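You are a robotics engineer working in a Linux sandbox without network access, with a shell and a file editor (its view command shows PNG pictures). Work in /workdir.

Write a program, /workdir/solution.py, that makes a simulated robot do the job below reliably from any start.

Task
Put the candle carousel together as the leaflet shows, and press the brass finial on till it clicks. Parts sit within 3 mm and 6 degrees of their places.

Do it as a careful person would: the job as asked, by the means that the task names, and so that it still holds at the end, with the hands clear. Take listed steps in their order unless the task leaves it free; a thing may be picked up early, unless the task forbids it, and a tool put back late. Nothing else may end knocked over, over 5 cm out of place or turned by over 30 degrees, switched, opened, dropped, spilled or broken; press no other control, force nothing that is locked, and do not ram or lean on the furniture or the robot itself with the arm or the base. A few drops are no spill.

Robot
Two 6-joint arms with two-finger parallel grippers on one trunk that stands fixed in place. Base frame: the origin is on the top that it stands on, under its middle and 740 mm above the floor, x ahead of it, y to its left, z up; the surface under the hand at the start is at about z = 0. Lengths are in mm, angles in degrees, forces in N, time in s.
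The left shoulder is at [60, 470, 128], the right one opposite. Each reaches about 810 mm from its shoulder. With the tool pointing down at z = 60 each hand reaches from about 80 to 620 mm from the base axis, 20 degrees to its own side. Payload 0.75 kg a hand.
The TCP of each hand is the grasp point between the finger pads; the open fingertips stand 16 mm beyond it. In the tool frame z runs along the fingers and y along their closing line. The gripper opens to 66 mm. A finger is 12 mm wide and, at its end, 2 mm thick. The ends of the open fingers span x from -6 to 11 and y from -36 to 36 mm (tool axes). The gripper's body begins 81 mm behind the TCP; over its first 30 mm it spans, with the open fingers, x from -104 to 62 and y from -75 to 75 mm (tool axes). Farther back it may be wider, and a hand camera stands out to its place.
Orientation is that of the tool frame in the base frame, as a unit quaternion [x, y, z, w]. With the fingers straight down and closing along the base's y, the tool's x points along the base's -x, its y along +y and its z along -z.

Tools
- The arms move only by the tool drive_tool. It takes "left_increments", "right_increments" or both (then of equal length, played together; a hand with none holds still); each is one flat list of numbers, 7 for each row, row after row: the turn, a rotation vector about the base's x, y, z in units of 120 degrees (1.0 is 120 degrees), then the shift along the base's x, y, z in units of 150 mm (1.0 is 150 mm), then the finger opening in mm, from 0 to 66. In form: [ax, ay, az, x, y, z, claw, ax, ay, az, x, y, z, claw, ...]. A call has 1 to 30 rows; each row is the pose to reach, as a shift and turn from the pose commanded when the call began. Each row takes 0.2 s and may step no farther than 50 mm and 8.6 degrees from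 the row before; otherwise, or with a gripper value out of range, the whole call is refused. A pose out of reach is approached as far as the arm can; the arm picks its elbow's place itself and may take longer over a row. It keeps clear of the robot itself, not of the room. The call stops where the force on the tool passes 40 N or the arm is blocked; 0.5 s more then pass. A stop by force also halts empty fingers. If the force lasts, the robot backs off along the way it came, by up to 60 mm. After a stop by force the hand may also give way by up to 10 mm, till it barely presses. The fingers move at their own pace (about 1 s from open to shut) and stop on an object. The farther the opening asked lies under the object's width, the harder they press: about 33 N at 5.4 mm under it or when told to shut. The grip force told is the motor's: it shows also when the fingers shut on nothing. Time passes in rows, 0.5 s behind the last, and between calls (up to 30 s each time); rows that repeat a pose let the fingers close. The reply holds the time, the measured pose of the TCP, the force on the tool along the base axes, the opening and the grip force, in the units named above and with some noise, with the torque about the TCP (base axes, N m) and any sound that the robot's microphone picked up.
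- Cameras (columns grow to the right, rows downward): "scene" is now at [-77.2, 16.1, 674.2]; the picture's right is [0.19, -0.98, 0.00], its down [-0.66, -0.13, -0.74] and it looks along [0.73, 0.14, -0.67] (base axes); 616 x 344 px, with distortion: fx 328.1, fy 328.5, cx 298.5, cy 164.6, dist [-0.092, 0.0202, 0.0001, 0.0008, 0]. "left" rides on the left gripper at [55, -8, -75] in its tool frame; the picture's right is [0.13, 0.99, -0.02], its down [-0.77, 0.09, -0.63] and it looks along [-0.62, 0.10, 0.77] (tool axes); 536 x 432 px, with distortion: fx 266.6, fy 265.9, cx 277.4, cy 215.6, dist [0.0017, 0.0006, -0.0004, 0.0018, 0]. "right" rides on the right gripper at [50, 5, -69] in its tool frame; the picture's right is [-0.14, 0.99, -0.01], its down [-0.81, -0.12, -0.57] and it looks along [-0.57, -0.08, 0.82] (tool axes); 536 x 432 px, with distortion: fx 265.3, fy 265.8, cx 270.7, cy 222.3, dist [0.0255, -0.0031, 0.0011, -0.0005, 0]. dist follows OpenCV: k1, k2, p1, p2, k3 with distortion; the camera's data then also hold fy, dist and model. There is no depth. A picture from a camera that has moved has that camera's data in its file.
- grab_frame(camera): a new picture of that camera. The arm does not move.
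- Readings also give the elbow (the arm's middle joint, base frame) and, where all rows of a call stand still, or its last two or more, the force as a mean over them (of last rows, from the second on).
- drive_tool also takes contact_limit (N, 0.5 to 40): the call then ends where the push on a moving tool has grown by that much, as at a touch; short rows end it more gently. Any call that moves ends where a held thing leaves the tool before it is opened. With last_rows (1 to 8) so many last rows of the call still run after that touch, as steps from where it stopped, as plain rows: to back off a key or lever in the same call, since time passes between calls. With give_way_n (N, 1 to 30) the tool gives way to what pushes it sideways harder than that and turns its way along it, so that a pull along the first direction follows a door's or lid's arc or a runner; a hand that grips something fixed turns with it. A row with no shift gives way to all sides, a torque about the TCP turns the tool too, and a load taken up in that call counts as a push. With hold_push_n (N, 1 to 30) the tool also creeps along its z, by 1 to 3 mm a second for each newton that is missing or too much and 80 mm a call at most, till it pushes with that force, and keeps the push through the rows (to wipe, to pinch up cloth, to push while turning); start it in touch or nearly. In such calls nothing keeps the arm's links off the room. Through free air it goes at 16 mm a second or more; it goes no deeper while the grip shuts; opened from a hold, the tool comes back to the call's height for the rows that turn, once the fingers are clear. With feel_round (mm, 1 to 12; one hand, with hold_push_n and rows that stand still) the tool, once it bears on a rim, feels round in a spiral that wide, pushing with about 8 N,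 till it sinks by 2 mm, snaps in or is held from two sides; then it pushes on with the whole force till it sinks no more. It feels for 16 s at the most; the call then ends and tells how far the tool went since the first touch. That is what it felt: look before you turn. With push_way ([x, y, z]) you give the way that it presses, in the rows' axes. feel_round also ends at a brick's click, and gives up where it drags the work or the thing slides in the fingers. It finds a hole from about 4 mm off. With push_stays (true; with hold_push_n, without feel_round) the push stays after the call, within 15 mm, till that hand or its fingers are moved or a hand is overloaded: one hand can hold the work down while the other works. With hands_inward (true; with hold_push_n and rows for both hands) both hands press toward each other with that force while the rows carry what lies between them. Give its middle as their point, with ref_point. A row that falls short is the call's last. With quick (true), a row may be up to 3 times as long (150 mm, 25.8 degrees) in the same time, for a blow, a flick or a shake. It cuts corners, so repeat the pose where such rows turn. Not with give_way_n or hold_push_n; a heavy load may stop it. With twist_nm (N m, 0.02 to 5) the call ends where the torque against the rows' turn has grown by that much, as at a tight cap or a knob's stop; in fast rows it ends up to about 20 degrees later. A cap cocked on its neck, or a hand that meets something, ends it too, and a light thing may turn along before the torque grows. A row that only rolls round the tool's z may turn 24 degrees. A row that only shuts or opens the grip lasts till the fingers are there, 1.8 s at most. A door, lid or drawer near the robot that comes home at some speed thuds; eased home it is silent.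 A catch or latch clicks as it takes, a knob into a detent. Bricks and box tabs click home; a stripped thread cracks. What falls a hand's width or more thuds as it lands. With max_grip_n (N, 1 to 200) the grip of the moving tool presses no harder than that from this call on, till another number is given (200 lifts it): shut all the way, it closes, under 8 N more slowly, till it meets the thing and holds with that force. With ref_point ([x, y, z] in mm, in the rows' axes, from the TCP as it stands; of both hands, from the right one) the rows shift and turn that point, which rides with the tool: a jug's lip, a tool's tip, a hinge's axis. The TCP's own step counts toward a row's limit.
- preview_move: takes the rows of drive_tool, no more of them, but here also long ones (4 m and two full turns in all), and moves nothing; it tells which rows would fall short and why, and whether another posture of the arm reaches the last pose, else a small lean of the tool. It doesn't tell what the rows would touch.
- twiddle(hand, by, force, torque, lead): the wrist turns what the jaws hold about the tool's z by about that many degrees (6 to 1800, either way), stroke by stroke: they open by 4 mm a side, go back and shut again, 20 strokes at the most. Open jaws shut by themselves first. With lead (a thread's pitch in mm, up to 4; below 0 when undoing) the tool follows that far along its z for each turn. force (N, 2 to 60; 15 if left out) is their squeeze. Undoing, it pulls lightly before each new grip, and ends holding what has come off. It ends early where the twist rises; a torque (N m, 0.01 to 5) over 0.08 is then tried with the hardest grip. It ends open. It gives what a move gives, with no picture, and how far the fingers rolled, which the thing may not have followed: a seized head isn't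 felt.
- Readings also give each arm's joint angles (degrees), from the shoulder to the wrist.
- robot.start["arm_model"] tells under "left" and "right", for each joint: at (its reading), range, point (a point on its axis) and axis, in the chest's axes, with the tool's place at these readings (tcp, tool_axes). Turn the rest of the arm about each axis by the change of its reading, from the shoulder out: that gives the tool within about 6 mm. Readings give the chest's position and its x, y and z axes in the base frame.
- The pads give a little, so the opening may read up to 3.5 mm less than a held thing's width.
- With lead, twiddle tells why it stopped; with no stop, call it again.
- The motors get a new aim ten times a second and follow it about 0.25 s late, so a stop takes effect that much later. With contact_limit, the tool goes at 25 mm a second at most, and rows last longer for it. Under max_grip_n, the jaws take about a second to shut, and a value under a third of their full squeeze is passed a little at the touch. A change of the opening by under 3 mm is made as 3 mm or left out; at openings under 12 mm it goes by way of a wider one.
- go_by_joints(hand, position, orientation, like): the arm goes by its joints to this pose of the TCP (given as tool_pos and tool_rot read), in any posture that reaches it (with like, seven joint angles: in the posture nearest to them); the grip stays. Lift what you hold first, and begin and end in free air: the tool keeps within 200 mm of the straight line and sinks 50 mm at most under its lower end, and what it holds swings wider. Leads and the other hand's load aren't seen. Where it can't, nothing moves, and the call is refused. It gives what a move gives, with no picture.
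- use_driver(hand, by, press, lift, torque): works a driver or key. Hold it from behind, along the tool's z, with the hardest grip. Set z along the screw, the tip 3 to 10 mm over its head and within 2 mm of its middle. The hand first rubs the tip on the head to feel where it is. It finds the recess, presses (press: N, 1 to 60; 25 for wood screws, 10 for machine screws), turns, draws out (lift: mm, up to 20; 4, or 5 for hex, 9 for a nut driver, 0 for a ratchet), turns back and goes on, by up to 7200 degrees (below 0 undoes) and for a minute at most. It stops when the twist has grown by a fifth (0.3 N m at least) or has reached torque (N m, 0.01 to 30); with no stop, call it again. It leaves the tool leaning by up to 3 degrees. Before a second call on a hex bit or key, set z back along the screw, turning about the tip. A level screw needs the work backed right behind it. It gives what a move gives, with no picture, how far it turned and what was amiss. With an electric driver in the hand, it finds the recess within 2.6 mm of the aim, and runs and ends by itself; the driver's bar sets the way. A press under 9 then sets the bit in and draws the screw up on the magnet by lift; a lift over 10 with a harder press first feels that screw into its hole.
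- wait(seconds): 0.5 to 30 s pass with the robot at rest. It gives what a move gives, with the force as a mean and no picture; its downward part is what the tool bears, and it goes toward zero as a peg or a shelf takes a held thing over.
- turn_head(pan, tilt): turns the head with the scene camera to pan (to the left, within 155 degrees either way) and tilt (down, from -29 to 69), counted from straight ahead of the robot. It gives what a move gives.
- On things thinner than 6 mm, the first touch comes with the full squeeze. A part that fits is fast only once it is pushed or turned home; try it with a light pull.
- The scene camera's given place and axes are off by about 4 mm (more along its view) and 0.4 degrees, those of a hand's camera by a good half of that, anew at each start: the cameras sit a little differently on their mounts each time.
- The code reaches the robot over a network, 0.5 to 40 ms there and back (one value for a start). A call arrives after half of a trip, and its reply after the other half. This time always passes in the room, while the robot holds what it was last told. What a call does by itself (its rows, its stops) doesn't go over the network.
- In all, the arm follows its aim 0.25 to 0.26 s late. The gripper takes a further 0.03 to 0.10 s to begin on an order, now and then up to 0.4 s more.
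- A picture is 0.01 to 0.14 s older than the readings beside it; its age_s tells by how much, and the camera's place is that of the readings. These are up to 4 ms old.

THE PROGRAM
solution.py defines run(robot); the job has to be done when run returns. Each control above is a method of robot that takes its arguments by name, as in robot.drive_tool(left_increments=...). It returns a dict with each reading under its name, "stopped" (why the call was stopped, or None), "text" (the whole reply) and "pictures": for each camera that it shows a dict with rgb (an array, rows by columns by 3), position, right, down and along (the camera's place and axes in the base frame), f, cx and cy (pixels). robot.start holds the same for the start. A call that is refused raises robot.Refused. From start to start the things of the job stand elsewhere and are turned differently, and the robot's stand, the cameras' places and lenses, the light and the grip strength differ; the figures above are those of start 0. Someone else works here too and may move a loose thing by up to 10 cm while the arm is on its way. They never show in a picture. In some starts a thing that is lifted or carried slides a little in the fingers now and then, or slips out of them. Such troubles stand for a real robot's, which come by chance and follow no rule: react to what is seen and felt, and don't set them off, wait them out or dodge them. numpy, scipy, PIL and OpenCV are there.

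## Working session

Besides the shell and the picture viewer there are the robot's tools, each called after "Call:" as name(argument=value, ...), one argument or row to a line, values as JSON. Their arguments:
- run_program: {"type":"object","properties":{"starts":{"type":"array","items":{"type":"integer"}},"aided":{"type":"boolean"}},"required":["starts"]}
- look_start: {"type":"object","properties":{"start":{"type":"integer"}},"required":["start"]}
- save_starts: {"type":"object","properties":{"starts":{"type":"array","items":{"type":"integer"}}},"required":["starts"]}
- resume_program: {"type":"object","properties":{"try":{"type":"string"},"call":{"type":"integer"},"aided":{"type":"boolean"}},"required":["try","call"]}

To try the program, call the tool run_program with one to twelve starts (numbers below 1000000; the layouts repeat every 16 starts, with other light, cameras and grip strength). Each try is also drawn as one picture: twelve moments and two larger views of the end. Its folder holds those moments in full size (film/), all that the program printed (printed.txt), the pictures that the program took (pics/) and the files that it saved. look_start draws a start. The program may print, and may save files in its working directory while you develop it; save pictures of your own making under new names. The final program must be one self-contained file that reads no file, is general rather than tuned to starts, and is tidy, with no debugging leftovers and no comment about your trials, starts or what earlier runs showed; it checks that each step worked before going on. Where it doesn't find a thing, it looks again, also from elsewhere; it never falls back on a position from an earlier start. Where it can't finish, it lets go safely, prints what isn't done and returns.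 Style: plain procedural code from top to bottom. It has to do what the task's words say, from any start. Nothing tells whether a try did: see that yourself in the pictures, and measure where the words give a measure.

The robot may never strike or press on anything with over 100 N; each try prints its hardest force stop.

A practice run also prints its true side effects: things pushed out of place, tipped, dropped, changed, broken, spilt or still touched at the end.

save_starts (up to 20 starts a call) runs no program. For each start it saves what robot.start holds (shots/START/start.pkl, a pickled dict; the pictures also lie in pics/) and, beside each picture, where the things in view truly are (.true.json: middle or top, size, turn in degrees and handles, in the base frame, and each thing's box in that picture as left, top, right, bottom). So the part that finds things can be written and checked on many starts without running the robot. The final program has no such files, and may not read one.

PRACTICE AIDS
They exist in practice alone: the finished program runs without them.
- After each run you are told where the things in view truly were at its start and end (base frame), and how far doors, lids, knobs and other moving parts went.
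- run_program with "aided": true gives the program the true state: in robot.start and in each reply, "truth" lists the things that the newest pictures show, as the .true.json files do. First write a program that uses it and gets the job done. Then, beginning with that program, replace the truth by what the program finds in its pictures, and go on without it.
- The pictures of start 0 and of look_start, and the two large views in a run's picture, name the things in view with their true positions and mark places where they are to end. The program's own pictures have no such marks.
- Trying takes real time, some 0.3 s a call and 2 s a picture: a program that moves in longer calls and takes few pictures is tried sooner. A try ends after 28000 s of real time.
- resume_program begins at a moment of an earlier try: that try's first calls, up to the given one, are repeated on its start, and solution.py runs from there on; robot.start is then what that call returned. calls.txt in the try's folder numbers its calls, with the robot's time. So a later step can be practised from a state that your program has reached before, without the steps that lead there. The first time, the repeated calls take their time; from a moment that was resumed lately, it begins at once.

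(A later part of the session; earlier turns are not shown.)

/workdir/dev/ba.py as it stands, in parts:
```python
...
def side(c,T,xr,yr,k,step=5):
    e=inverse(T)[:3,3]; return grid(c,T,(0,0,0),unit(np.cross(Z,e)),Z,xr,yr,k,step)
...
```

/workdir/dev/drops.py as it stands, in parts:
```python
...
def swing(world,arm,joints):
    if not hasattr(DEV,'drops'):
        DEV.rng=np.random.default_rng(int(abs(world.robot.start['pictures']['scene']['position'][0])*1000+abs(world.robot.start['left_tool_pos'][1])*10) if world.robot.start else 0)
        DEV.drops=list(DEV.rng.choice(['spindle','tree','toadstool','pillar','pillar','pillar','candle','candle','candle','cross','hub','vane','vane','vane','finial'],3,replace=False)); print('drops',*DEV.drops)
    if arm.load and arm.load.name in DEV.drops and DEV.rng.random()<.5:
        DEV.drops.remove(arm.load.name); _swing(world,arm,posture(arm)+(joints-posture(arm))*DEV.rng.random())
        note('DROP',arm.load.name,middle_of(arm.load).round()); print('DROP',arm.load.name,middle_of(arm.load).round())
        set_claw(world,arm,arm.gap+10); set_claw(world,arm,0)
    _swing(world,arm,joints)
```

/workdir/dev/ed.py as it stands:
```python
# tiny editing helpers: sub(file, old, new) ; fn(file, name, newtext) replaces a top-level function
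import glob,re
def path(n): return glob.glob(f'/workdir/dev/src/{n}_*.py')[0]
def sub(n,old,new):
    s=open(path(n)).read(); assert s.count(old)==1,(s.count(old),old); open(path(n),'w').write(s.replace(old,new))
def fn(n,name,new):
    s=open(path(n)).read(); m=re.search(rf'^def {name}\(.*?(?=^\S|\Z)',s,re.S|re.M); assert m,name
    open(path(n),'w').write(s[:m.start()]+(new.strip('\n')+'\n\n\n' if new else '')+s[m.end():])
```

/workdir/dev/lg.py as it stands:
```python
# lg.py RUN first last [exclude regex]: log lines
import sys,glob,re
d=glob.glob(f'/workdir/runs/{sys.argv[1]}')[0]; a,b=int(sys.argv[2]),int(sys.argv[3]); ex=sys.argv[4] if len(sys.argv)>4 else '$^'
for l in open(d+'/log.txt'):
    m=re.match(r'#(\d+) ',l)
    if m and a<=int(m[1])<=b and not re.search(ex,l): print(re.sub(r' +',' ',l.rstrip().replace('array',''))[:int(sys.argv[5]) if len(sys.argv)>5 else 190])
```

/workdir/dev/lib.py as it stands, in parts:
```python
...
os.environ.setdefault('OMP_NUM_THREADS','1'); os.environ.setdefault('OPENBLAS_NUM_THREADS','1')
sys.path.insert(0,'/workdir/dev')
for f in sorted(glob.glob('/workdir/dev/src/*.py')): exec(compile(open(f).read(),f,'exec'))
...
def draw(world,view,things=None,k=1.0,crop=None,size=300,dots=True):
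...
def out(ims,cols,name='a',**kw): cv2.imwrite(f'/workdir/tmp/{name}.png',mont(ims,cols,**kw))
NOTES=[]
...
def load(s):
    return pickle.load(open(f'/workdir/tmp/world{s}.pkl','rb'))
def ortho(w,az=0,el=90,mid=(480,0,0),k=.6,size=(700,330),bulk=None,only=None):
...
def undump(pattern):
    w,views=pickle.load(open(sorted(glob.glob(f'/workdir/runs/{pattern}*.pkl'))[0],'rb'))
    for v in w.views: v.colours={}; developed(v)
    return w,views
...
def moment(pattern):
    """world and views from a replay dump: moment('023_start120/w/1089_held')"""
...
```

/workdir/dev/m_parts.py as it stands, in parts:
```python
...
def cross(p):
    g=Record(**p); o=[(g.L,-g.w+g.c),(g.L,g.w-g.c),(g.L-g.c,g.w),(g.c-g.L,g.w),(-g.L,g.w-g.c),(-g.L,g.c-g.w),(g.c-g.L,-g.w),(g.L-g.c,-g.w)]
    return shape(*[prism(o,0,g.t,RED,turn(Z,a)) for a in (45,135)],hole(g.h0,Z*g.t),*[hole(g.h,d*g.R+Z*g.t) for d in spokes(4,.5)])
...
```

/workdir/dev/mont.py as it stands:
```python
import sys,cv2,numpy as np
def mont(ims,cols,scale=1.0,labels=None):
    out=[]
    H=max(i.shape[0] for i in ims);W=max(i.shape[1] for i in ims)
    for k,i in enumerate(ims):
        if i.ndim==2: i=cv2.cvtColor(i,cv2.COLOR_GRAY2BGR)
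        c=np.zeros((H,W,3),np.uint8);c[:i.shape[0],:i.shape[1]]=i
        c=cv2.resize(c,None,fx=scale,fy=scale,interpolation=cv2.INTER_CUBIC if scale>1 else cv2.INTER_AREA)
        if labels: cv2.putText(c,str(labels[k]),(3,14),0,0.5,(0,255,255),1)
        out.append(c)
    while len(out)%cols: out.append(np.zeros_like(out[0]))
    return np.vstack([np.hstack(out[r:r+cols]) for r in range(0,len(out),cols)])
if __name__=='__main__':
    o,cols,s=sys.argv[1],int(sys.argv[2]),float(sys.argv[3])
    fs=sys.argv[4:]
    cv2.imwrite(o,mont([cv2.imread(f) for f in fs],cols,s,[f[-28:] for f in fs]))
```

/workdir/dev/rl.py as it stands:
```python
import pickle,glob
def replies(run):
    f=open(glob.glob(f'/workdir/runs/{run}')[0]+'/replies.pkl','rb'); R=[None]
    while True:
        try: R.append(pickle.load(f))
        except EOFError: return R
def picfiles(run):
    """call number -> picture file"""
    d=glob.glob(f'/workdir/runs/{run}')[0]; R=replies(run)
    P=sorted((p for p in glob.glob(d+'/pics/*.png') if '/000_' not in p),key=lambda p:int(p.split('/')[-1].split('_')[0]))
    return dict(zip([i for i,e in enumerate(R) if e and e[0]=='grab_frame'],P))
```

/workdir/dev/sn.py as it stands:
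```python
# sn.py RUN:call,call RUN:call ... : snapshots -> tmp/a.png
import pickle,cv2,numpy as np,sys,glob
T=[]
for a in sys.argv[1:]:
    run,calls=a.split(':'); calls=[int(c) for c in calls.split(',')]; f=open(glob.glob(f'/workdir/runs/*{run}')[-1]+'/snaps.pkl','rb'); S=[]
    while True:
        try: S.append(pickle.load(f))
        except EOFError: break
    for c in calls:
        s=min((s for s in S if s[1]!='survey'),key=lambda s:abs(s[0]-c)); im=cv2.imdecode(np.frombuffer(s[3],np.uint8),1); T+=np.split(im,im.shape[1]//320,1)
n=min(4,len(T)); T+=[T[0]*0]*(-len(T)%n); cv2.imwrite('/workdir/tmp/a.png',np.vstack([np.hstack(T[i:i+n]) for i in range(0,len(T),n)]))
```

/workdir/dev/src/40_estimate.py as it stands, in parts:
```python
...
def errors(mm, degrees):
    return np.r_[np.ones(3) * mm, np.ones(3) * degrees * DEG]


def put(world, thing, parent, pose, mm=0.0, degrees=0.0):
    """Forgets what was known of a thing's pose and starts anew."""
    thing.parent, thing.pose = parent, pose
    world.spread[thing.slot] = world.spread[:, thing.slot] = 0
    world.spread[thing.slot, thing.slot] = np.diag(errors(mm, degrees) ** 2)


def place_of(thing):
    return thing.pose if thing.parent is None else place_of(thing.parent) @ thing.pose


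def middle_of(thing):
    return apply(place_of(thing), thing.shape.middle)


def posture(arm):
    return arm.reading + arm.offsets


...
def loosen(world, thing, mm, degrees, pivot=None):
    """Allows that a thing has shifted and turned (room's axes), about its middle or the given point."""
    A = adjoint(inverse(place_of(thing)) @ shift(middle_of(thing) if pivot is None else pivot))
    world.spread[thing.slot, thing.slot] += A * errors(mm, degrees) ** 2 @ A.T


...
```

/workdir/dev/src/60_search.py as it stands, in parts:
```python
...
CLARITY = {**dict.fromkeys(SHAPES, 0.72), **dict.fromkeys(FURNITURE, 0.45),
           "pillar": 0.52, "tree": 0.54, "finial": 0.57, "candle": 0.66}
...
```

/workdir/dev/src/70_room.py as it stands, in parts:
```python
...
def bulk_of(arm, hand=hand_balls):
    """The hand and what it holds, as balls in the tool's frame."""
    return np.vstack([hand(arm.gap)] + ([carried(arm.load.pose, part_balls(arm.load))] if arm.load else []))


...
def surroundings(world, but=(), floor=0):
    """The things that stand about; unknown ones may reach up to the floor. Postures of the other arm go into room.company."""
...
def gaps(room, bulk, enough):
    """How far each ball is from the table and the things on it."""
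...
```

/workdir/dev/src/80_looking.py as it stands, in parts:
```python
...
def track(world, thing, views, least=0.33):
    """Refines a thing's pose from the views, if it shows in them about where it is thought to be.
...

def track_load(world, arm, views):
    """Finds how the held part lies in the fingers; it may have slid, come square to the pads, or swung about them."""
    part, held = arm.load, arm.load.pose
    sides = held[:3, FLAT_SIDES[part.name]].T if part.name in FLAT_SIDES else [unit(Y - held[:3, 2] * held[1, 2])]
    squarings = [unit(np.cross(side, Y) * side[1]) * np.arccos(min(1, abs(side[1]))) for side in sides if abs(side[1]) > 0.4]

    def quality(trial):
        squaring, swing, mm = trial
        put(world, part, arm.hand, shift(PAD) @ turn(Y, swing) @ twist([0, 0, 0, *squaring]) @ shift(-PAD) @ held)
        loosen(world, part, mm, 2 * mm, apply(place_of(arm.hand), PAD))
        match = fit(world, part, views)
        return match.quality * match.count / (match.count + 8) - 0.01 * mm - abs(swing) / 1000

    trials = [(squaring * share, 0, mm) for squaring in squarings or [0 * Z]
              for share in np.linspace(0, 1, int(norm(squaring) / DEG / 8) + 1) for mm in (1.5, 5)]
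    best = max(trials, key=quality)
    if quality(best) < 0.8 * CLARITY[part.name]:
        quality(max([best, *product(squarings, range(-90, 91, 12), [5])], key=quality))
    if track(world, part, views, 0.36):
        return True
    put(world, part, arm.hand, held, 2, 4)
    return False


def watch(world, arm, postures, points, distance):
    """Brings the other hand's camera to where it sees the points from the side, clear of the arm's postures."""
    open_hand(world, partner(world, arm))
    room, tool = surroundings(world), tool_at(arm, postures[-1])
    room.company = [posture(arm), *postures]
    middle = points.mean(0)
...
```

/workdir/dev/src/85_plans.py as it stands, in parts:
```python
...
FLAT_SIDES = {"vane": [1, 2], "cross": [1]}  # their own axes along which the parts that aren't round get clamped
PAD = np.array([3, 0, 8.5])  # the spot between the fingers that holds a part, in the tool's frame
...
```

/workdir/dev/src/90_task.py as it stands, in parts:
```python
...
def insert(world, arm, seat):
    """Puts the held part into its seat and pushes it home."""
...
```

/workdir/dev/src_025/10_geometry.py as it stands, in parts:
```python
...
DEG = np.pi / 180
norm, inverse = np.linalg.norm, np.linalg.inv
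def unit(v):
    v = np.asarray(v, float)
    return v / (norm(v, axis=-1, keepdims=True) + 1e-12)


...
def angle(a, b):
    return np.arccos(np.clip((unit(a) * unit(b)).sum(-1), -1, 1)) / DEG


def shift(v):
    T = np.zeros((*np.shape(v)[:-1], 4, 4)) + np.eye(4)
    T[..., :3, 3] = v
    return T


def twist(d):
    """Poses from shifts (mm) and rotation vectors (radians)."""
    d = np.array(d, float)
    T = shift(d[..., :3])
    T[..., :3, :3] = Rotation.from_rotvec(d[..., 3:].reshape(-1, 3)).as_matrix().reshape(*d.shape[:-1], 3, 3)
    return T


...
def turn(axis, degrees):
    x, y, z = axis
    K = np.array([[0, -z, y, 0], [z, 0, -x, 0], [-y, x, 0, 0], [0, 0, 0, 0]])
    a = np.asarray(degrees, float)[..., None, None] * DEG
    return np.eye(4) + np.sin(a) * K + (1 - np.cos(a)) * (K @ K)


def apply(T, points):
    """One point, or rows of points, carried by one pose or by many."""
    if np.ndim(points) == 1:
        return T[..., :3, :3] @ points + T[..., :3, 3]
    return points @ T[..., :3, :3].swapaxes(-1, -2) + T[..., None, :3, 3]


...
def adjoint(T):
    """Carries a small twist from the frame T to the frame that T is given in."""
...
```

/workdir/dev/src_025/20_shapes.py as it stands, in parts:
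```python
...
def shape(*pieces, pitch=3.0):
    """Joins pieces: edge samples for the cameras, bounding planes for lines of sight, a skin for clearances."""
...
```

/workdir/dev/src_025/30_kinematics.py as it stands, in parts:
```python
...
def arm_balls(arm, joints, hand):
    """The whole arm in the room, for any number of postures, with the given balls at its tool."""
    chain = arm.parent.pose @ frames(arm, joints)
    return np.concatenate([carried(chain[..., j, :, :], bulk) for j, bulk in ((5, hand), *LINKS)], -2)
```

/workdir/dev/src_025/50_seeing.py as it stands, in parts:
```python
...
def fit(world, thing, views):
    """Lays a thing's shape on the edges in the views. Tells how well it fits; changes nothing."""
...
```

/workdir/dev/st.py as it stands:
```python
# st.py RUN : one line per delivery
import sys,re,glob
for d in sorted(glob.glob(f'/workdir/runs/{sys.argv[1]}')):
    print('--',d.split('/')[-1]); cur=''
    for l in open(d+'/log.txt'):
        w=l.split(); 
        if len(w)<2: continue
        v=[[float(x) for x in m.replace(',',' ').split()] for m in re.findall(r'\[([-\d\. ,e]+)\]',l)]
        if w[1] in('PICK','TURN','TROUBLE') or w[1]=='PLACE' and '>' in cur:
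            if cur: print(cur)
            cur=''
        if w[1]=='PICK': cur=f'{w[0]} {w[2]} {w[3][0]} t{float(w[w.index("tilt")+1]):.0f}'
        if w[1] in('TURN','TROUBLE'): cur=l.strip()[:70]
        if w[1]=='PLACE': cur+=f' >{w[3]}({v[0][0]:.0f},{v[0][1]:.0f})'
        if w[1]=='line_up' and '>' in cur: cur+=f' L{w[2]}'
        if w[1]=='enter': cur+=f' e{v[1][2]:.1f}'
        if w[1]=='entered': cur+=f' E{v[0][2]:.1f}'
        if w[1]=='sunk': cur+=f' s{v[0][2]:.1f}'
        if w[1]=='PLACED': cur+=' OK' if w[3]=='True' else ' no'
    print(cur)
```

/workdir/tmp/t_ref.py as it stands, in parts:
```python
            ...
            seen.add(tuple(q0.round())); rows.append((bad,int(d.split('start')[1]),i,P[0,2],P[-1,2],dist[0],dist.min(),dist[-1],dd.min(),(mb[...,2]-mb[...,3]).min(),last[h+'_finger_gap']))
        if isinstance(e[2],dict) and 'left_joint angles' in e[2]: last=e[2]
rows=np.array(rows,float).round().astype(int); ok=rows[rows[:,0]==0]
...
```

```bash
cd /workdir && grep -n "TROUBLE\|DROP" runs/025_start{138,141,143,136}/log.txt | cut -c9-150 | head -36
```

```text
_start138/log.txt:260:#215 DROP toadstool [308.  56. 159.]
_start138/log.txt:261:#217 TROUBLE the toadstool slipped out of the fingers
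_start138/log.txt:479:#337 DROP pillar [ 478. -391.  204.]
_start138/log.txt:481:#339 TROUBLE the pillar slipped out of the fingers
_start138/log.txt:746:#431 DROP pillar [ 428. -266.  109.]
_start138/log.txt:747:#433 TROUBLE the pillar slipped out of the fingers
_start138/log.txt:930:#535 TROUBLE the pillar is not where it was put
_start138/log.txt:1062:#615 TROUBLE the pillar is not seen in the hand
_start138/log.txt:1143:#636 TROUBLE the pillar is not seen in the hand
_start138/log.txt:1341:#784 TROUBLE a move stopped short: stopped (left hand): the force on the tool passed its limit at 40 N (the readings ar
_start138/log.txt:2324:#1169 TROUBLE the vane is not where it was put
_start138/log.txt:3526:#1560 TROUBLE the finial is not where it was put
_start141/log.txt:440:#275 TROUBLE the pillar is not where it was
_start141/log.txt:674:#407 DROP candle [ 414. -134.   87.]
_start141/log.txt:675:#409 TROUBLE the candle slipped out of the fingers
_start141/log.txt:1257:#683 DROP cross [ 625. -241.   78.]
_start141/log.txt:1258:#685 TROUBLE the cross slipped out of the fingers
_start141/log.txt:1561:#832 DROP vane [665. 106.  64.]
_start141/log.txt:1562:#834 TROUBLE the vane slipped out of the fingers
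_start143/log.txt:1139:#662 DROP hub [539. 465.  56.]
_start143/log.txt:1140:#664 TROUBLE the hub slipped out of the fingers
_start143/log.txt:1297:#724 DROP vane [449. 202.  91.]
_start143/log.txt:1298:#726 TROUBLE the vane slipped out of the fingers
_start143/log.txt:1503:#811 DROP vane [418. 142. 154.]
_start143/log.txt:1505:#813 TROUBLE the vane slipped out of the fingers
_start136/log.txt:125:#94 DROP spindle [ 582. -281.  144.]
_start136/log.txt:126:#96 TROUBLE the spindle slipped out of the fingers
_start136/log.txt:387:#236 DROP toadstool [366. -10. 118.]
_start136/log.txt:388:#238 TROUBLE the toadstool slipped out of the fingers
_start136/log.txt:458:#272 TROUBLE the toadstool is not where it was put
_start136/log.txt:1325:#778 DROP cross [274. -90. 252.]
_start136/log.txt:1326:#780 TROUBLE the cross slipped out of the fingers
_start136/log.txt:2153:#1173 TROUBLE the vane is not where it was
_start136/log.txt:2246:#1213 TROUBLE the vane is not where it was put
_start136/log.txt:2435:#1255 TROUBLE no grip reaches the vane
_start136/log.txt:2625:#1297 TROUBLE no grip reaches the vane
```

```bash
cd /workdir && python3 dev/st.py 025_start138 | sed -n 8,26p | cut -c1-120;  python3 dev/lg.py 025_start138 600 637 'still|spin|settle|swing|text|track (base|pillar t|candle|vane t|spindle|tree|toad|hub)' 140 | tail -32; python3 dev/lg.py 025_start138 776 785 'still|spin|settle|track (base|pillar t|candle|vane t|spindle|tree|toad|hub)' 200; python3 dev/sn.py 025_start138:535,598,609,615,636,1169,1560
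```

```text
#229 toadstool l t85 >spindle(424,-61) L3 e-4.5 E-4.4 s0.7 OK
#272 pillar r t42 >base(458,-124) L10 e-0.6 e-5.1 E-4.8 s0.1 OK
#320 pillar r t36 >base(390,-65)
#339 TROUBLE the pillar slipped out of the fingers
#381 pillar r t36 >base(390,-66) L2 e-4.1 E-4.2 s0.1 OK
#415 pillar r t36 >base(516,-57)
#433 TROUBLE the pillar slipped out of the fingers
#445 pillar r t78 >base(516,-56) L10 e0.1 e-1.2 L10 e1.0 e-1.1 L3 e-1.0 e-3.2 E-3.2 s2.4 s0.2 OK
#517 pillar r t82 >table(266,-480)
#535 TROUBLE the pillar is not where it was put
#547 pillar r t90 >table(662,-554) no
#563 pillar r t86 >table(332,-395) no
#583 pillar r t54 >base(448,2)
#615 TROUBLE the pillar is not seen in the hand >base(449,2)
#636 TROUBLE the pillar is not seen in the hand >base(449,2) L13 e0.2 e-0.0 L13 e-0.0 e0.1 L6 e-0.1 e0.0 L4 e-0.1 e0.0 L
#770 candle r t18 >base(399,-122)
#784 TROUBLE a move stopped short: stopped (left hand): the force on t >base(400,-122) L2 e-0.8 e-4.5 E-4.2 s2.3 s2.4 s0
#826 candle r t30 >base(515,-115) L0 e-2.0 e-2.4 e-5.7 E-5.7 s2.0 s0.8 OK
#870 candle r t24 >base(392,-8) L1 e-1.8 e-4.7 E-4.7 s3.2 s1.8 s0.3 OK
#604 line_up 13 [-0.6 0.25 -2.76]
#605 gap 14.70 16.67
#606 glide right [ 0. 0. 22.] err [ 1.61 -0.99 -0.96] F [0.7, -0.7, -4.8]
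#607 glide right [ 0. -0. 14.] err [-0.64 0.76 0.1 ] F [-0.2, 0.3, -5.0]
#607 === step 28 t 923.30 real 1540 cpu 287 size 94.72 seated 6 unknown []
#608 track pillar False 0.15 92 [-0. -0. 0. -0. -0. 0.]
#608 PLACE pillar base [448. 2. 8.] 0.49 [ 59. 27. 90. -65. 26. 81.] 15.78 32.00
#615 track pillar False 0.29 215 [-0. 0. 0. -0. 0. 0.]
#615 TROUBLE the pillar is not seen in the hand
#615 === step 29 t 934.50 real 1560 cpu 292 size 94.72 seated 6 unknown []
#628 track pillar True 0.65 254 [ 0.53 0.03 -0.15 0.16 0.13 -0.39]
#628 track pillar True 0.57 257 [-0.2 -0.07 -0.07 -0.14 0.1 -0.39]
#628 track pillar True 0.54 315 [-0.09 -0.3 -0.14 0.18 -0.02 -0.07]
#629 track pillar False 0.16 92 [-0. 0. -0. 0. -0. -0.]
#629 PLACE pillar base [449. 2. 8.] 0.48 [ 59. 26. 90. -65. 26. 81.] 15.31 32.00
#636 track pillar False 0.32 203 [ 0. 0. -0. 0. -0. 0.]
#636 TROUBLE the pillar is not seen in the hand
#636 === step 30 t 965.70 real 1613 cpu 304 size 94.72 seated 6 unknown []
#776 glide right [ -1. -0. -57.] err [ 0.92 0.53 -0.24] F [1.0, 0.7, 3.3]
#778 glide right [-1. -0. -7.] err [ 0.91 -0.59 0.23] F [1.3, 1.2, 2.1]
#779 line_up 1 [-0.41 -0.27 -0.48]
#780 gap 11.70 13.35
#781 glide right [ 0. 0. 22.] err [-1.22 2.04 0.1 ] F [0.2, -1.0, -3.8]
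#782 glide right [ 0. 0. 28.] err [0.51 3.29 0.61] F [0.1, 0.1, -3.1]
#782 === step 32 t 1151.60 real 1907 cpu 331 size 94.71 seated 7 unknown []
#783 PLACE candle base [ 399. -122. 22.] 0.02 [46. 20. 93. 1. 51. -5.] 18.03 31.93
#784 text ['stops so far: 1, the hardest at 40 N', 'stopped (left hand): the force on the tool passed its limit at 40 N (the readings are from after the stop); the commanded pose is now the measured o
#784 TROUBLE a move stopped short: stopped (left hand): the force on the tool passed its limit at 40 N (the readings are from after the stop); the commanded pose is now the measured one
#784 === step 33 t 1154.60 real 1913 cpu 332 size 94.71 seated 7 unknown []
#785 text ['stops so far: 1, the hardest at 40 N']
#785 swing left [ 0. -29. 108. 0. 81. 0.] err [ 0.1 -0.19 0.09 -0.11 -0.13 0.27]
```

View /workdir/tmp/a.png

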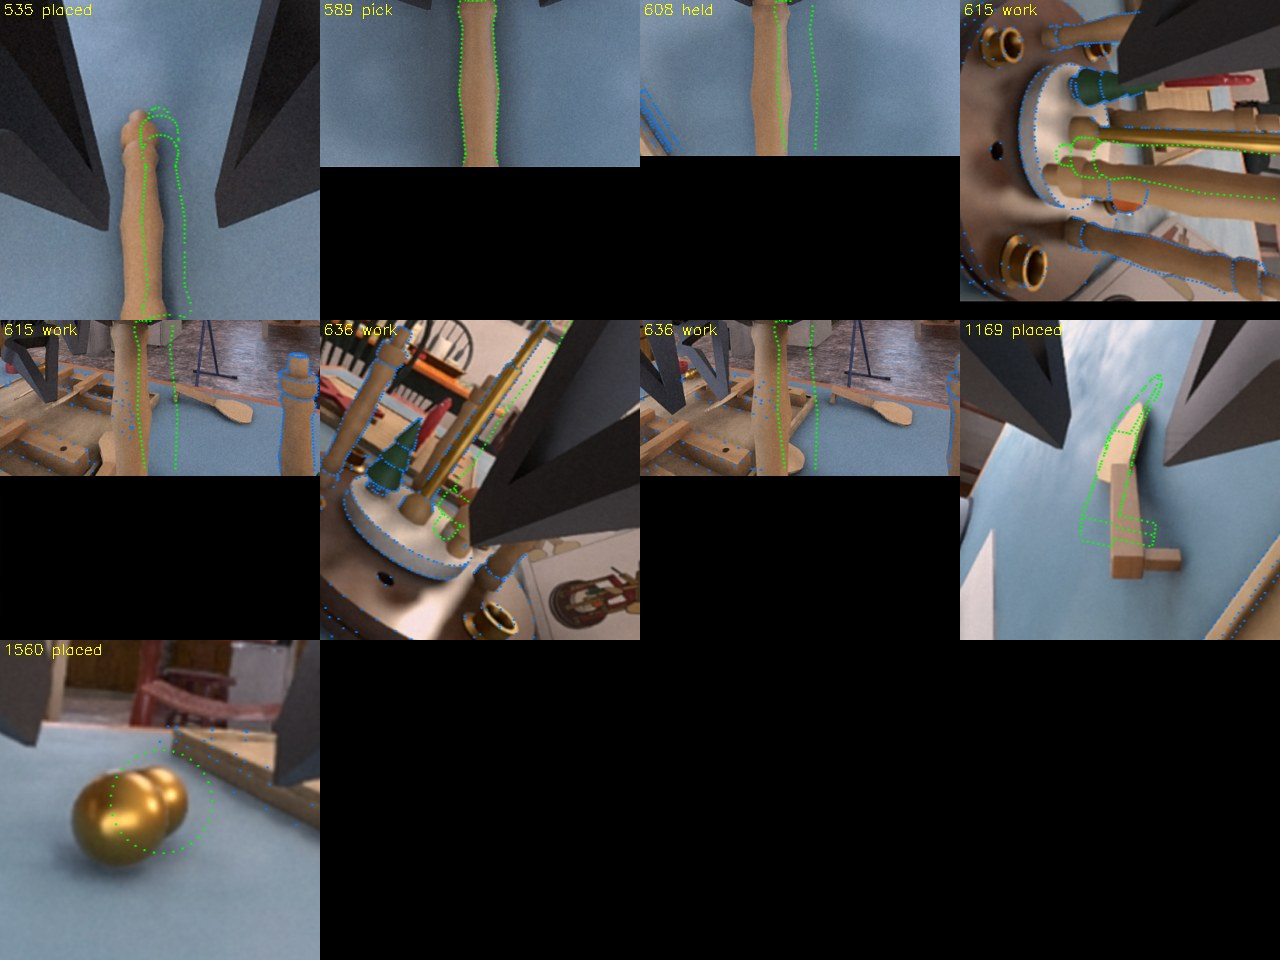

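```bash
cd /workdir && python3 - <<'E'
import sys; sys.path.insert(0,'/workdir/dev')
from lib import *
from rl import *
R=replies('025_start138')
print(R[782][2]['left_joint angles'],R[782][2]['left_tool_pos'])
print(R[784][1]); print(R[784][2]['text'])
w,_=undump('025_start138/world_0784_trouble'); a=w.arms[0]
room=surroundings(w); b=arm_balls(a,posture(a),bulk_of(a)); g=gaps(room,b,60); print(g.min(),b[g.argmin()])
b2=np.vstack([b,arm_balls(w.arms[1],posture(w.arms[1]),bulk_of(w.arms[1]))])
out([ortho(w,0,90,(380,0,0),.6,(760,420),b2),ortho(w,180,10,(380,0,200),.6,(760,420),b2)],2)
E
python3 dev/lg.py 025_start138 760 775 'still|spin|settle|track ' 200;
```

```text
[29.4, 54.1, 0.0, 36.7, 39.5, 74.6, -154.4] [547.8, 54.9, 101.7]
{'hand': 'left', 'position': [497.36635147449897, 136.28785274503943, 578.5418333209515], 'orientation': [0.7048612398696629, 0.2492488251761169, 0.21105732381926795, 0.6296828263022392], 'like': [29.367915937469956, 16.028273567171237, 0.0, 31.59395039895333, 28.457931670899175, 53.299990082149904, -109.81748080060488]}
t: 1154.6
left_tool_pos: [590.8, 55.2, 158.3]
left_tool_rot: [0.897, 0.214, 0.013, 0.387]
left_contact_force: [4.1, -2.5, 2.2]
left_ft_torque: [0.11, 0.12, -0.08]
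left_finger_gap: 66.0
left_gripper_force: 0.1
left_joint angles: [29.3, 49.2, 0.0, 37.2, 34.8, 62.7, -131.4]
left_elbow: [292.0, 339.9, 279.1]
right_tool_pos: [488.4, -277.1, 103.4]
right_tool_rot: [0.768, 0.634, -0.057, 0.077]
right_contact_force: [-2.7, -2.4, -1.2]
right_ft_torque: [0.01, -0.11, 0.04]
right_finger_gap: 11.7
right_gripper_force: 25.6
right_joint angles: [28.4, 27.7, 0.0, 75.1, -10.0, 82.0, 131.1]
right_elbow: [229.0, -378.8, 365.9]
chest position: [-0.0, 0.2, 128.0]
chest axes: [[1.0, 0.0, 0.0001], [0.0, 1.0, 0.0], [-0.0001, 0.0, 1.0]]
head pan, tilt: [0.8, 50.0]
stops so far: 1, the hardest at 40 N
stopped (left hand): the force on the tool passed its limit at 40 N (the readings are from after the stop); the commanded pose is now the measured one
60.0 [603.36  21.12 168.05   1.38]
#760 enter [0. 0. 0.] [ 0.82 0.31 -6.17] F [-2.4, -5.2, 1.2]
#762 entered [-0.82 -0.22 -6.16] 2.87
#763 glide right [ 0. -0. -7.] err [0.74 1.93 2.11] F [1.0, -0.6, 2.7]
#765 sunk [-0.13 -0.25 0.93] F [1.0, -0.6, 2.7]
#768 glide right [-0. 0. 63.] err [-3.3 3.51 3.18] F [0.5, 0.1, -3.3]
#770 PLACED pillar True
#770 === step 31 t 1128.00 real 1875 cpu 323 size 94.71 seated 7 unknown []
#770 PICK candle right [ 486. -279. 5.] 0.05 [ 27. 30. 79. -7. 77. 132.] tilt 18.00 [ 0. 0. 39.78] 39.35 13.15 32.00
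#772 swing right [ 42. 17. 71. -51. 35. 70.] err [ 0.14 -0.3 0.23 -0.44 -0.1 0.2 ]
#773 swing right [ 32. 19. 71. -47. 59. 76.] err [ 0.01 0.11 0.03 -0.2 -0.01 0.28]
#774 swing right [ 27. 27. 73. -7. 87. 131.] err [ 0.2 -0.12 0.14 -0.83 -0.43 0.53]
```

View /workdir/tmp/a.png

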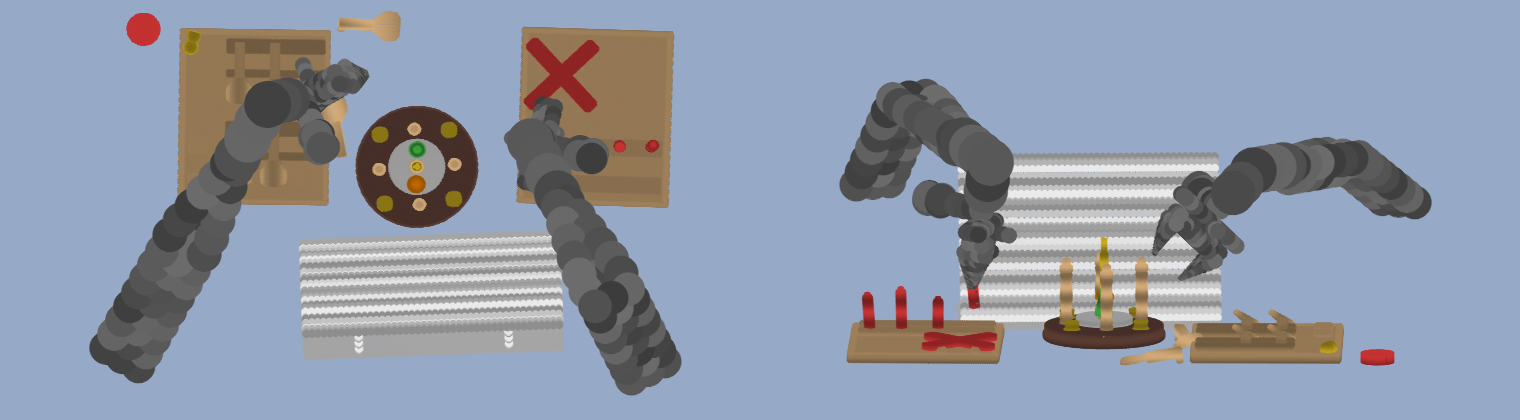

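```bash
cd /workdir && cat > tmp/e5.py <<'E'
import sys; sys.path.insert(0,'dev')
from ed import *
fn(80,'track_load','''
def track_load(world, arm, views):
    """Finds how the held part lies in the fingers; it may have come square to the pads, swung about them, or slid."""
    part, held = arm.load, arm.load.pose
    sides = held[:3, FLAT_SIDES[part.name]].T if part.name in FLAT_SIDES else [unit(Y - held[:3, 2] * held[1, 2])]
    squarings = [unit(np.cross(side, Y) * side[1]) * np.arccos(min(1, abs(side[1]))) for side in sides if abs(side[1]) > 0.4] or [0 * Z]

    def quality(trial):
        squaring, swing, slide, mm = trial
        pose = shift(PAD + slide) @ turn(Y, swing) @ twist([0, 0, 0, *squaring]) @ shift(-PAD) @ held
        if mm > 2:
            skin = apply(pose, part.shape.skin) - PAD
            across = skin[norm(skin[:, ::2], axis=1) < norm(skin[:, ::2], axis=1).min() + 6, 1]
            pose = shift(-Y * (across.min() + across.max()) / 2) @ pose
        put(world, part, arm.hand, pose)
        loosen(world, part, mm, 2 * mm, apply(place_of(arm.hand), PAD))
        match = fit(world, part, views)
        return match.quality * match.count / (match.count + 8) - 0.01 * mm - (abs(swing) + 2 * norm(slide)) / 1000

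    best = max(((squaring * share, 0, 0 * Z, mm) for squaring in squarings
                for share in np.linspace(0, 1, int(norm(squaring) / DEG / 8) + 1) for mm in (1.5, 5)), key=quality)
    if quality(best) < 0.8 * CLARITY[part.name]:
        slides = [mm * way for mm in (8, 16, 26) for way in (X, -X, Z, -Z, -held[:3, 2])]
        quality(max([best, *product(squarings, range(-90, 91, 12), [0 * Z], [5]), *product(squarings, [0], slides, [5])], key=quality))
    if track(world, part, views, 0.36):
        return True
    put(world, part, arm.hand, held, 2, 4)
    return False
''')
E
python3 tmp/e5.py; ls -d runs/*/w; ls runs/024_start128/w | head -5; ls tmp/t*.py; grep -h "slid\|slipped" runs/02[234]*/printed.txt | sort | uniq -c
```

```text
runs/023_start120/w
runs/023_start121/w
runs/023_start122/w
runs/023_start123/w
runs/023_start124/w
runs/023_start125/w
runs/023_start126/w
runs/025_start137/w
tmp/t.py
tmp/t1.py
tmp/t10.py
tmp/t11.py
tmp/t12.py
tmp/t13.py
tmp/t14.py
tmp/t15.py
tmp/t16.py
tmp/t17.py
tmp/t18.py
tmp/t19.py
tmp/t2.py
tmp/t20.py
tmp/t21.py
tmp/t22.py
tmp/t23.py
tmp/t3.py
tmp/t4.py
tmp/t5.py
tmp/t6.py
tmp/t7.py
tmp/t8.py
tmp/t9.py
tmp/t_dip.py
tmp/t_dry.py
tmp/t_find.py
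tmp/t_lie.py
tmp/t_links.py
tmp/t_plan.py
tmp/t_ref.pyls: cannot access 'runs/024_start128/w': No such file or directory
```

```bash
cd /workdir && grep -n "slides" dev/src/80_looking.py | cut -c1-120; ls runs/023_start121/w | grep -c held; cat > tmp/t24.py <<'E'
# track_load regression on replayed 'held' moments: result should stay where it was; and with an injected slide
import sys; sys.path.insert(0,'/workdir/dev')
from lib import *
from multiprocessing import Pool
def job(f):
    o=f.split('/')[3][-3:]+' '+f.split('/')[-1][:-4]
    for d in (0*Z, np.array([0,8,0.]), np.array([0,0,-10.])):
        w,views=moment(f); p=w.subject; a=[a for a in w.arms if a.load][0]; ref=p.pose; p.pose=shift(d)@ref; NOTES.clear(); t=time.time()
        ok=track_load(w,a,views); o+=f' | {ok} q{NOTES[-1][3]:.2f} d{norm(apply(p.pose,p.shape.middle)-apply(ref,p.shape.middle)):.1f} a{angle(p.pose[:3,2],ref[:3,2]):.0f} {time.time()-t:.1f}s'
    return o
F=[f for s in sys.argv[1:] for f in sorted(glob.glob(f'/workdir/runs/023_start{s}/w/*held*.pkl'))]
for r in Pool(2).imap(job,F): print(r,flush=True)
E
timeout 550 python3 tmp/t24.py 121
```

```text
283:        slides = [mm * way for mm in (8, 16, 26) for way in (X, -X, Z, -Z, -held[:3, 2])]
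284:        quality(max([best, *product(squarings, range(-90, 91, 12), [0 * Z], [5]), *product(squarings, [0], slides, [
0
```

```bash
cd /workdir && for s in 120 122 123 124 125 126; do echo $s $(ls runs/023_start$s/w | grep -c held); done; timeout 550 python3 tmp/t24.py 122
```

```text
120 32
122 26
123 22
124 16
125 25
126 25
122 0086_held_spindle | True q0.79 d0.0 a0 0.1s | True q0.79 d0.0 a0 0.2s | True q0.80 d0.1 a0 0.2s
122 0121_held_tree | True q0.69 d0.0 a0 0.1s | True q0.69 d0.0 a0 0.1s | True q0.66 d0.1 a0 0.1s
122 0183_held_toadstool | True q0.75 d0.2 a0 0.1s | True q0.77 d0.2 a0 0.1s | True q0.71 d1.5 a0 0.7s
122 0218_held_pillar | True q0.76 d0.0 a0 0.1s | True q0.75 d0.0 a0 0.1s | True q0.74 d0.1 a0 0.1s
122 0254_held_pillar | True q0.73 d0.0 a0 0.1s | True q0.72 d0.2 a0 0.1s | True q0.68 d0.1 a0 0.1s
122 0298_held_pillar | True q0.70 d0.0 a0 0.1s | True q0.71 d0.0 a0 0.1s | True q0.74 d0.1 a0 0.1s
122 0338_held_pillar | True q0.74 d0.0 a0 0.1s | True q0.71 d0.3 a0 0.1s | True q0.71 d0.3 a0 0.1s
122 0375_held_candle | True q0.81 d0.1 a0 0.1s | True q0.81 d0.3 a0 0.1s | True q0.62 d4.0 a1 0.1s
122 0423_held_candle | True q0.83 d0.1 a0 0.1s | True q0.82 d0.1 a0 0.1s | True q0.82 d0.6 a1 0.1s
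122 0484_held_candle | True q0.82 d0.1 a0 0.1s | True q0.82 d0.1 a0 0.1s | True q0.81 d2.2 a1 0.1s
122 0539_held_candle | True q0.84 d0.0 a0 0.1s | True q0.84 d0.5 a1 0.1s | True q0.87 d0.6 a1 0.1s
122 0610_held_candle | True q0.68 d0.1 a0 0.0s | True q0.64 d0.3 a0 0.6s | True q0.68 d0.3 a0 0.7s
122 0632_held_candle | True q0.83 d0.7 a0 0.1s | True q0.83 d1.4 a0 0.1s | True q0.82 d1.2 a0 0.6s
122 0675_held_cross | True q0.78 d0.0 a0 0.2s | True q0.78 d0.0 a0 0.2s | True q0.75 d0.8 a0 0.1s
122 0733_held_hub | True q0.92 d0.0 a0 0.2s | True q0.92 d0.0 a0 0.1s | True q0.92 d0.6 a0 0.1s
122 0763_held_hub | True q0.91 d0.0 a0 0.1s | True q0.90 d0.0 a0 0.1s | True q0.91 d0.7 a0 0.1s
122 0812_held_vane | True q0.67 d26.9 a8 1.0s | True q0.65 d27.6 a6 0.1s | True q0.67 d28.3 a9 1.0s
122 0858_held_vane | True q0.67 d0.0 a0 0.1s | True q0.70 d0.1 a0 0.1s | True q0.68 d0.1 a0 0.9s
122 0921_held_vane | True q0.65 d0.0 a0 0.1s | True q0.43 d17.0 a162 1.0s | True q0.72 d8.8 a2 0.9s
122 0984_held_vane | True q0.60 d0.1 a0 0.9s | True q0.62 d0.1 a0 0.9s | True q0.67 d1.5 a0 0.9s
122 1034_held_vane | True q0.66 d0.2 a0 0.1s | True q0.72 d0.3 a0 0.9s | True q0.70 d0.7 a0 0.9s
122 1097_held_vane | True q0.82 d0.5 a1 0.1s | True q0.82 d0.4 a1 0.1s | True q0.81 d0.2 a0 0.1s
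122 1116_held_vane | True q0.78 d0.1 a0 0.1s | True q0.77 d0.1 a0 0.1s | True q0.77 d0.1 a0 1.0s
122 1182_held_vane | True q0.74 d0.9 a1 0.1s | True q0.76 d0.3 a0 0.1s | True q0.76 d0.5 a1 0.1s
122 1224_held_finial | True q0.67 d0.7 a3 0.1s | True q0.64 d1.2 a10 0.1s | True q0.65 d1.4 a10 0.1s
122 1242_held_finial | True q0.86 d0.2 a1 0.1s | True q0.86 d0.2 a1 0.1s | True q0.81 d0.5 a1 0.1s
```

```bash
cd /workdir && python3 - <<'E'
import sys; sys.path.insert(0,'/workdir/dev')
from lib import *
ims=[]
for c in ('0812','0921'):
    w,views=moment(f'023_start122/w/{c}_held'); p=w.subject; a=[a for a in w.arms if a.load][0]
    m=fit(w,p,views); print(m.quality,m.count, apply(inverse(p.pose),PAD))
    ims.append(draw(w,views[0],[p],1))
    if c=='0921': p.pose=shift(8*Y)@p.pose
    track_load(w,a,views); ims.append(draw(w,views[0],[p],1)); print(NOTES[-1], apply(inverse(p.pose),PAD))
out(ims,2)
E
python3 dev/lg.py 023_start122 806 822 'still|spin|settle|swing|text|glide|track (base|pillar t|candle|vane t|spindle|tree|toad|hub)' 140
```

```text
0.3642228279676811 53 [12.3   4.12 18.46]
('track', 'vane', np.True_, np.float64(0.6717074982307769), 112, array([ 1.88,  8.1 , -0.12, -0.77, -0.24, 10.46])) [ 9.55 -5.88  5.49]
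0.6249577512294173 92 [27.86 -0.11  6.04]
('track', 'vane', np.True_, np.float64(0.4338710688228335), 110, array([-12.22,   5.78,  -8.4 ,  17.67,   4.59,  -2.27])) [41.15 -7.28 -7.36]
#807 track vane True 0.78 103 [ 0.89 -0.22 -0.28 -2.14 0.58 -0.93]
#808 line_up 0 [-0.41 -0.39 -0.42]
#809 gap 10.20 10.81
#811 === step 36 t 1053.50 real 1881 cpu 276 size 94.83 seated 13 unknown []
#812 track vane True 0.48 100 [-7.28 -8.88 -7.8 -7.44 2.92 7.18]
#812 PLACE vane table [327. 417. 25.] 6.61 [ 21. 22. 128. -45. 84. -101.] 20.62 32.00
#820 track vane False 0.24 113 [ 0. 0. -0. 0. 0. 0.]
#820 TROUBLE the vane is not where it was put
#820 === step 37 t 1069.00 real 1901 cpu 279 size 94.83 seated 13 unknown ['vane']
```

View /workdir/tmp/a.png

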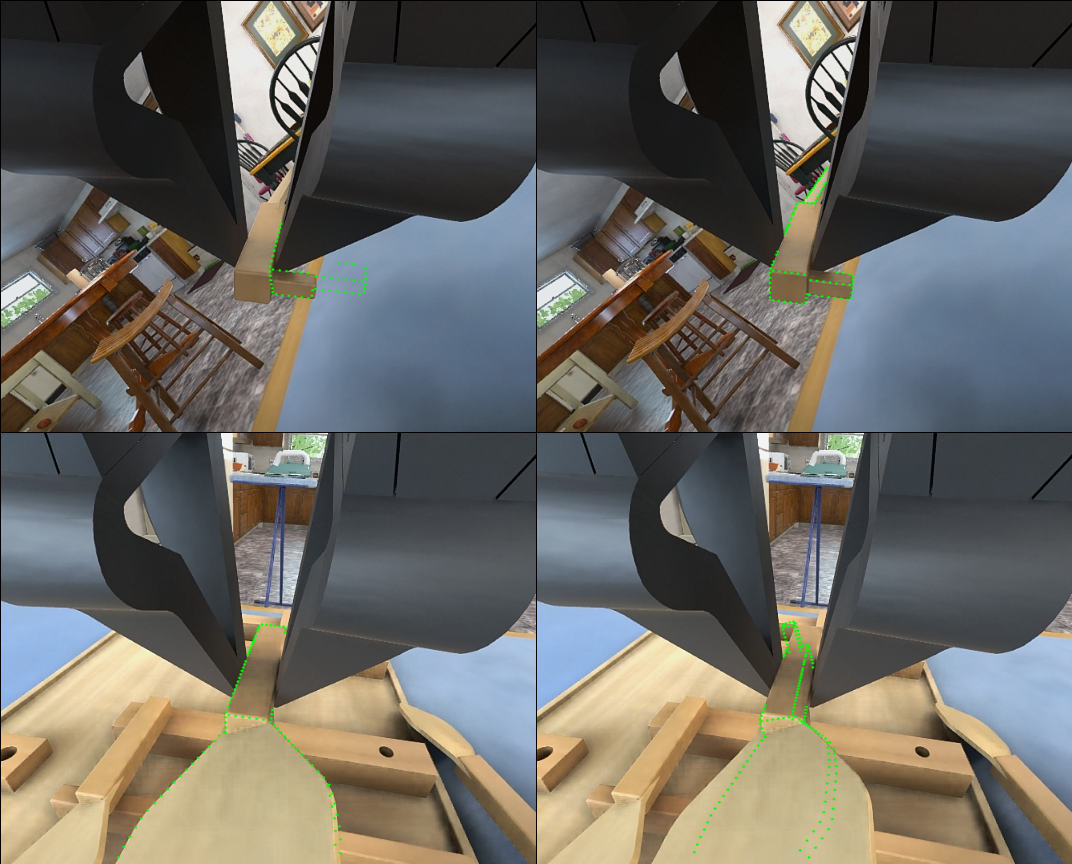

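```bash
cd /workdir && grep -n "loosen(.*,.*,.*,.*,.*PAD\|pivot" dev/src/*.py | cut -c1-170; cat > tmp/e6.py <<'E'
import sys; sys.path.insert(0,'dev')
from ed import *
fn(40,'loosen','''
def loosen(world, thing, mm, degrees, frame=None):
    """Allows that a thing has shifted and turned, in the given frame or else about its middle along the room's axes."""
    A = adjoint(inverse(place_of(thing)) @ (shift(middle_of(thing)) if frame is None else frame))
    world.spread[thing.slot, thing.slot] += A * errors(mm, degrees) ** 2 @ A.T
''')
sub(80,'''        if mm > 2:
            skin = apply(pose, part.shape.skin) - PAD
            across = skin[norm(skin[:, ::2], axis=1) < norm(skin[:, ::2], axis=1).min() + 6, 1]
            pose = shift(-Y * (across.min() + across.max()) / 2) @ pose
        put(world, part, arm.hand, pose)
        loosen(world, part, mm, 2 * mm, apply(place_of(arm.hand), PAD))
''','''        skin = apply(pose, part.shape.skin) - PAD
        aside = norm(skin[:, ::2], axis=1)
        pinched = skin[aside < aside.min() + 6, 1]
        put(world, part, arm.hand, shift(-Y * (pinched.min() + pinched.max()) / 2) @ pose)
        loosen(world, part, (mm, 1, mm), (1.5 + mm, 2 * mm, 1.5 + mm), place_of(arm.hand) @ shift(PAD))
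''')
E
python3 tmp/e6.py; timeout 550 python3 tmp/t24.py 120 122 123 125 126 > tmp/o.txt; wc -l tmp/o.txt; grep -E "False| d([2-9]|[1-9][0-9])\.| a([5-9]|[1-9][0-9]+) " tmp/o.txt
```

```text
dev/src/40_estimate.py:62:def loosen(world, thing, mm, degrees, pivot=None):
dev/src/40_estimate.py:64:    A = adjoint(inverse(place_of(thing)) @ shift(middle_of(thing) if pivot is None else pivot))
dev/src/80_looking.py:276:        loosen(world, part, mm, 2 * mm, apply(place_of(arm.hand), PAD))
dev/src/85_plans.py:218:    pivot, eased, plans = shift(place_of(riders[0])[:3, 3]), np.sin(np.linspace(0, 90, 29) * DEG) ** 2, []
dev/src/85_plans.py:220:        sweep = pivot @ twist(np.outer(share * eased, motion)) @ inverse(pivot)
130 tmp/o.txt
120 0965_held_vane | True q0.60 d7.9 a2 1.1s | True q0.61 d7.8 a2 1.0s | True q0.64 d0.7 a0 0.9s
120 1089_held_vane | True q0.74 d1.4 a180 1.2s | True q0.74 d1.4 a180 1.0s | True q0.66 d1.3 a180 1.0s
120 1120_held_vane | True q0.77 d1.7 a179 1.0s | True q0.70 d1.5 a180 0.9s | True q0.74 d2.0 a180 0.9s
120 1142_held_vane | True q0.68 d1.1 a180 0.1s | True q0.68 d1.1 a180 0.1s | True q0.75 d1.2 a179 1.0s
120 1159_held_vane | True q0.69 d1.1 a179 0.9s | True q0.74 d1.5 a179 0.9s | True q0.69 d1.2 a179 1.0s
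120 1177_held_vane | True q0.71 d0.6 a179 0.1s | True q0.71 d0.6 a179 0.1s | True q0.69 d0.4 a0 0.9s
120 1193_held_vane | True q0.75 d0.3 a0 0.1s | True q0.75 d0.3 a0 0.2s | True q0.71 d1.6 a179 0.1s
120 1318_held_vane | True q0.56 d1.8 a3 1.0s | True q0.52 d1.9 a2 0.8s | True q0.44 d4.3 a12 0.8s
120 1348_held_vane | True q0.70 d0.2 a0 0.1s | True q0.70 d0.2 a0 0.1s | True q0.68 d1.4 a5 0.8s
120 1499_held_finial | True q0.76 d0.3 a0 0.1s | True q0.76 d0.3 a0 0.1s | True q0.73 d2.6 a5 0.1s
122 0812_held_vane | True q0.59 d27.8 a7 0.1s | True q0.59 d27.8 a7 0.1s | True q0.66 d28.3 a9 1.0s
122 1116_held_vane | True q0.77 d0.1 a0 0.1s | True q0.77 d0.1 a0 0.1s | True q0.60 d1.6 a180 0.1s
122 1224_held_finial | True q0.68 d0.7 a3 0.0s | True q0.68 d0.7 a3 0.0s | True q0.64 d1.5 a9 0.1s
123 0609_held_candle | True q0.80 d0.1 a0 0.1s | True q0.80 d0.1 a0 0.1s | True q0.71 d2.4 a3 0.1s
123 0867_held_vane | True q0.62 d0.6 a0 0.9s | True q0.61 d0.7 a0 0.9s | True q0.63 d5.7 a5 1.0s
123 0917_held_vane | True q0.72 d2.2 a1 0.8s | True q0.70 d2.3 a5 0.8s | True q0.77 d0.3 a1 0.8s
123 1030_held_vane | True q0.64 d1.0 a179 1.1s | True q0.64 d1.0 a179 0.9s | True q0.67 d0.8 a179 1.0s
123 1075_held_vane | True q0.78 d5.0 a1 1.2s | True q0.79 d5.0 a1 1.1s | True q0.77 d4.9 a1 1.1s
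123 1096_held_vane | True q0.69 d1.3 a0 0.1s | True q0.69 d1.3 a0 0.1s | True q0.66 d4.2 a2 0.1s
125 0860_held_vane | True q0.67 d0.1 a0 0.2s | True q0.67 d0.1 a0 0.1s | False q0.38 d10.0 a0 1.0s
125 0977_held_vane | True q0.67 d0.0 a0 1.1s | True q0.62 d0.0 a0 1.1s | False q0.36 d10.0 a0 1.0s
126 0506_held_candle | True q0.82 d0.1 a0 0.1s | True q0.82 d0.1 a0 0.1s | True q0.63 d2.5 a0 0.1s
126 0764_held_hub | True q0.90 d0.1 a0 0.1s | True q0.90 d0.1 a0 0.1s | False q0.32 d10.0 a0 0.1s
```

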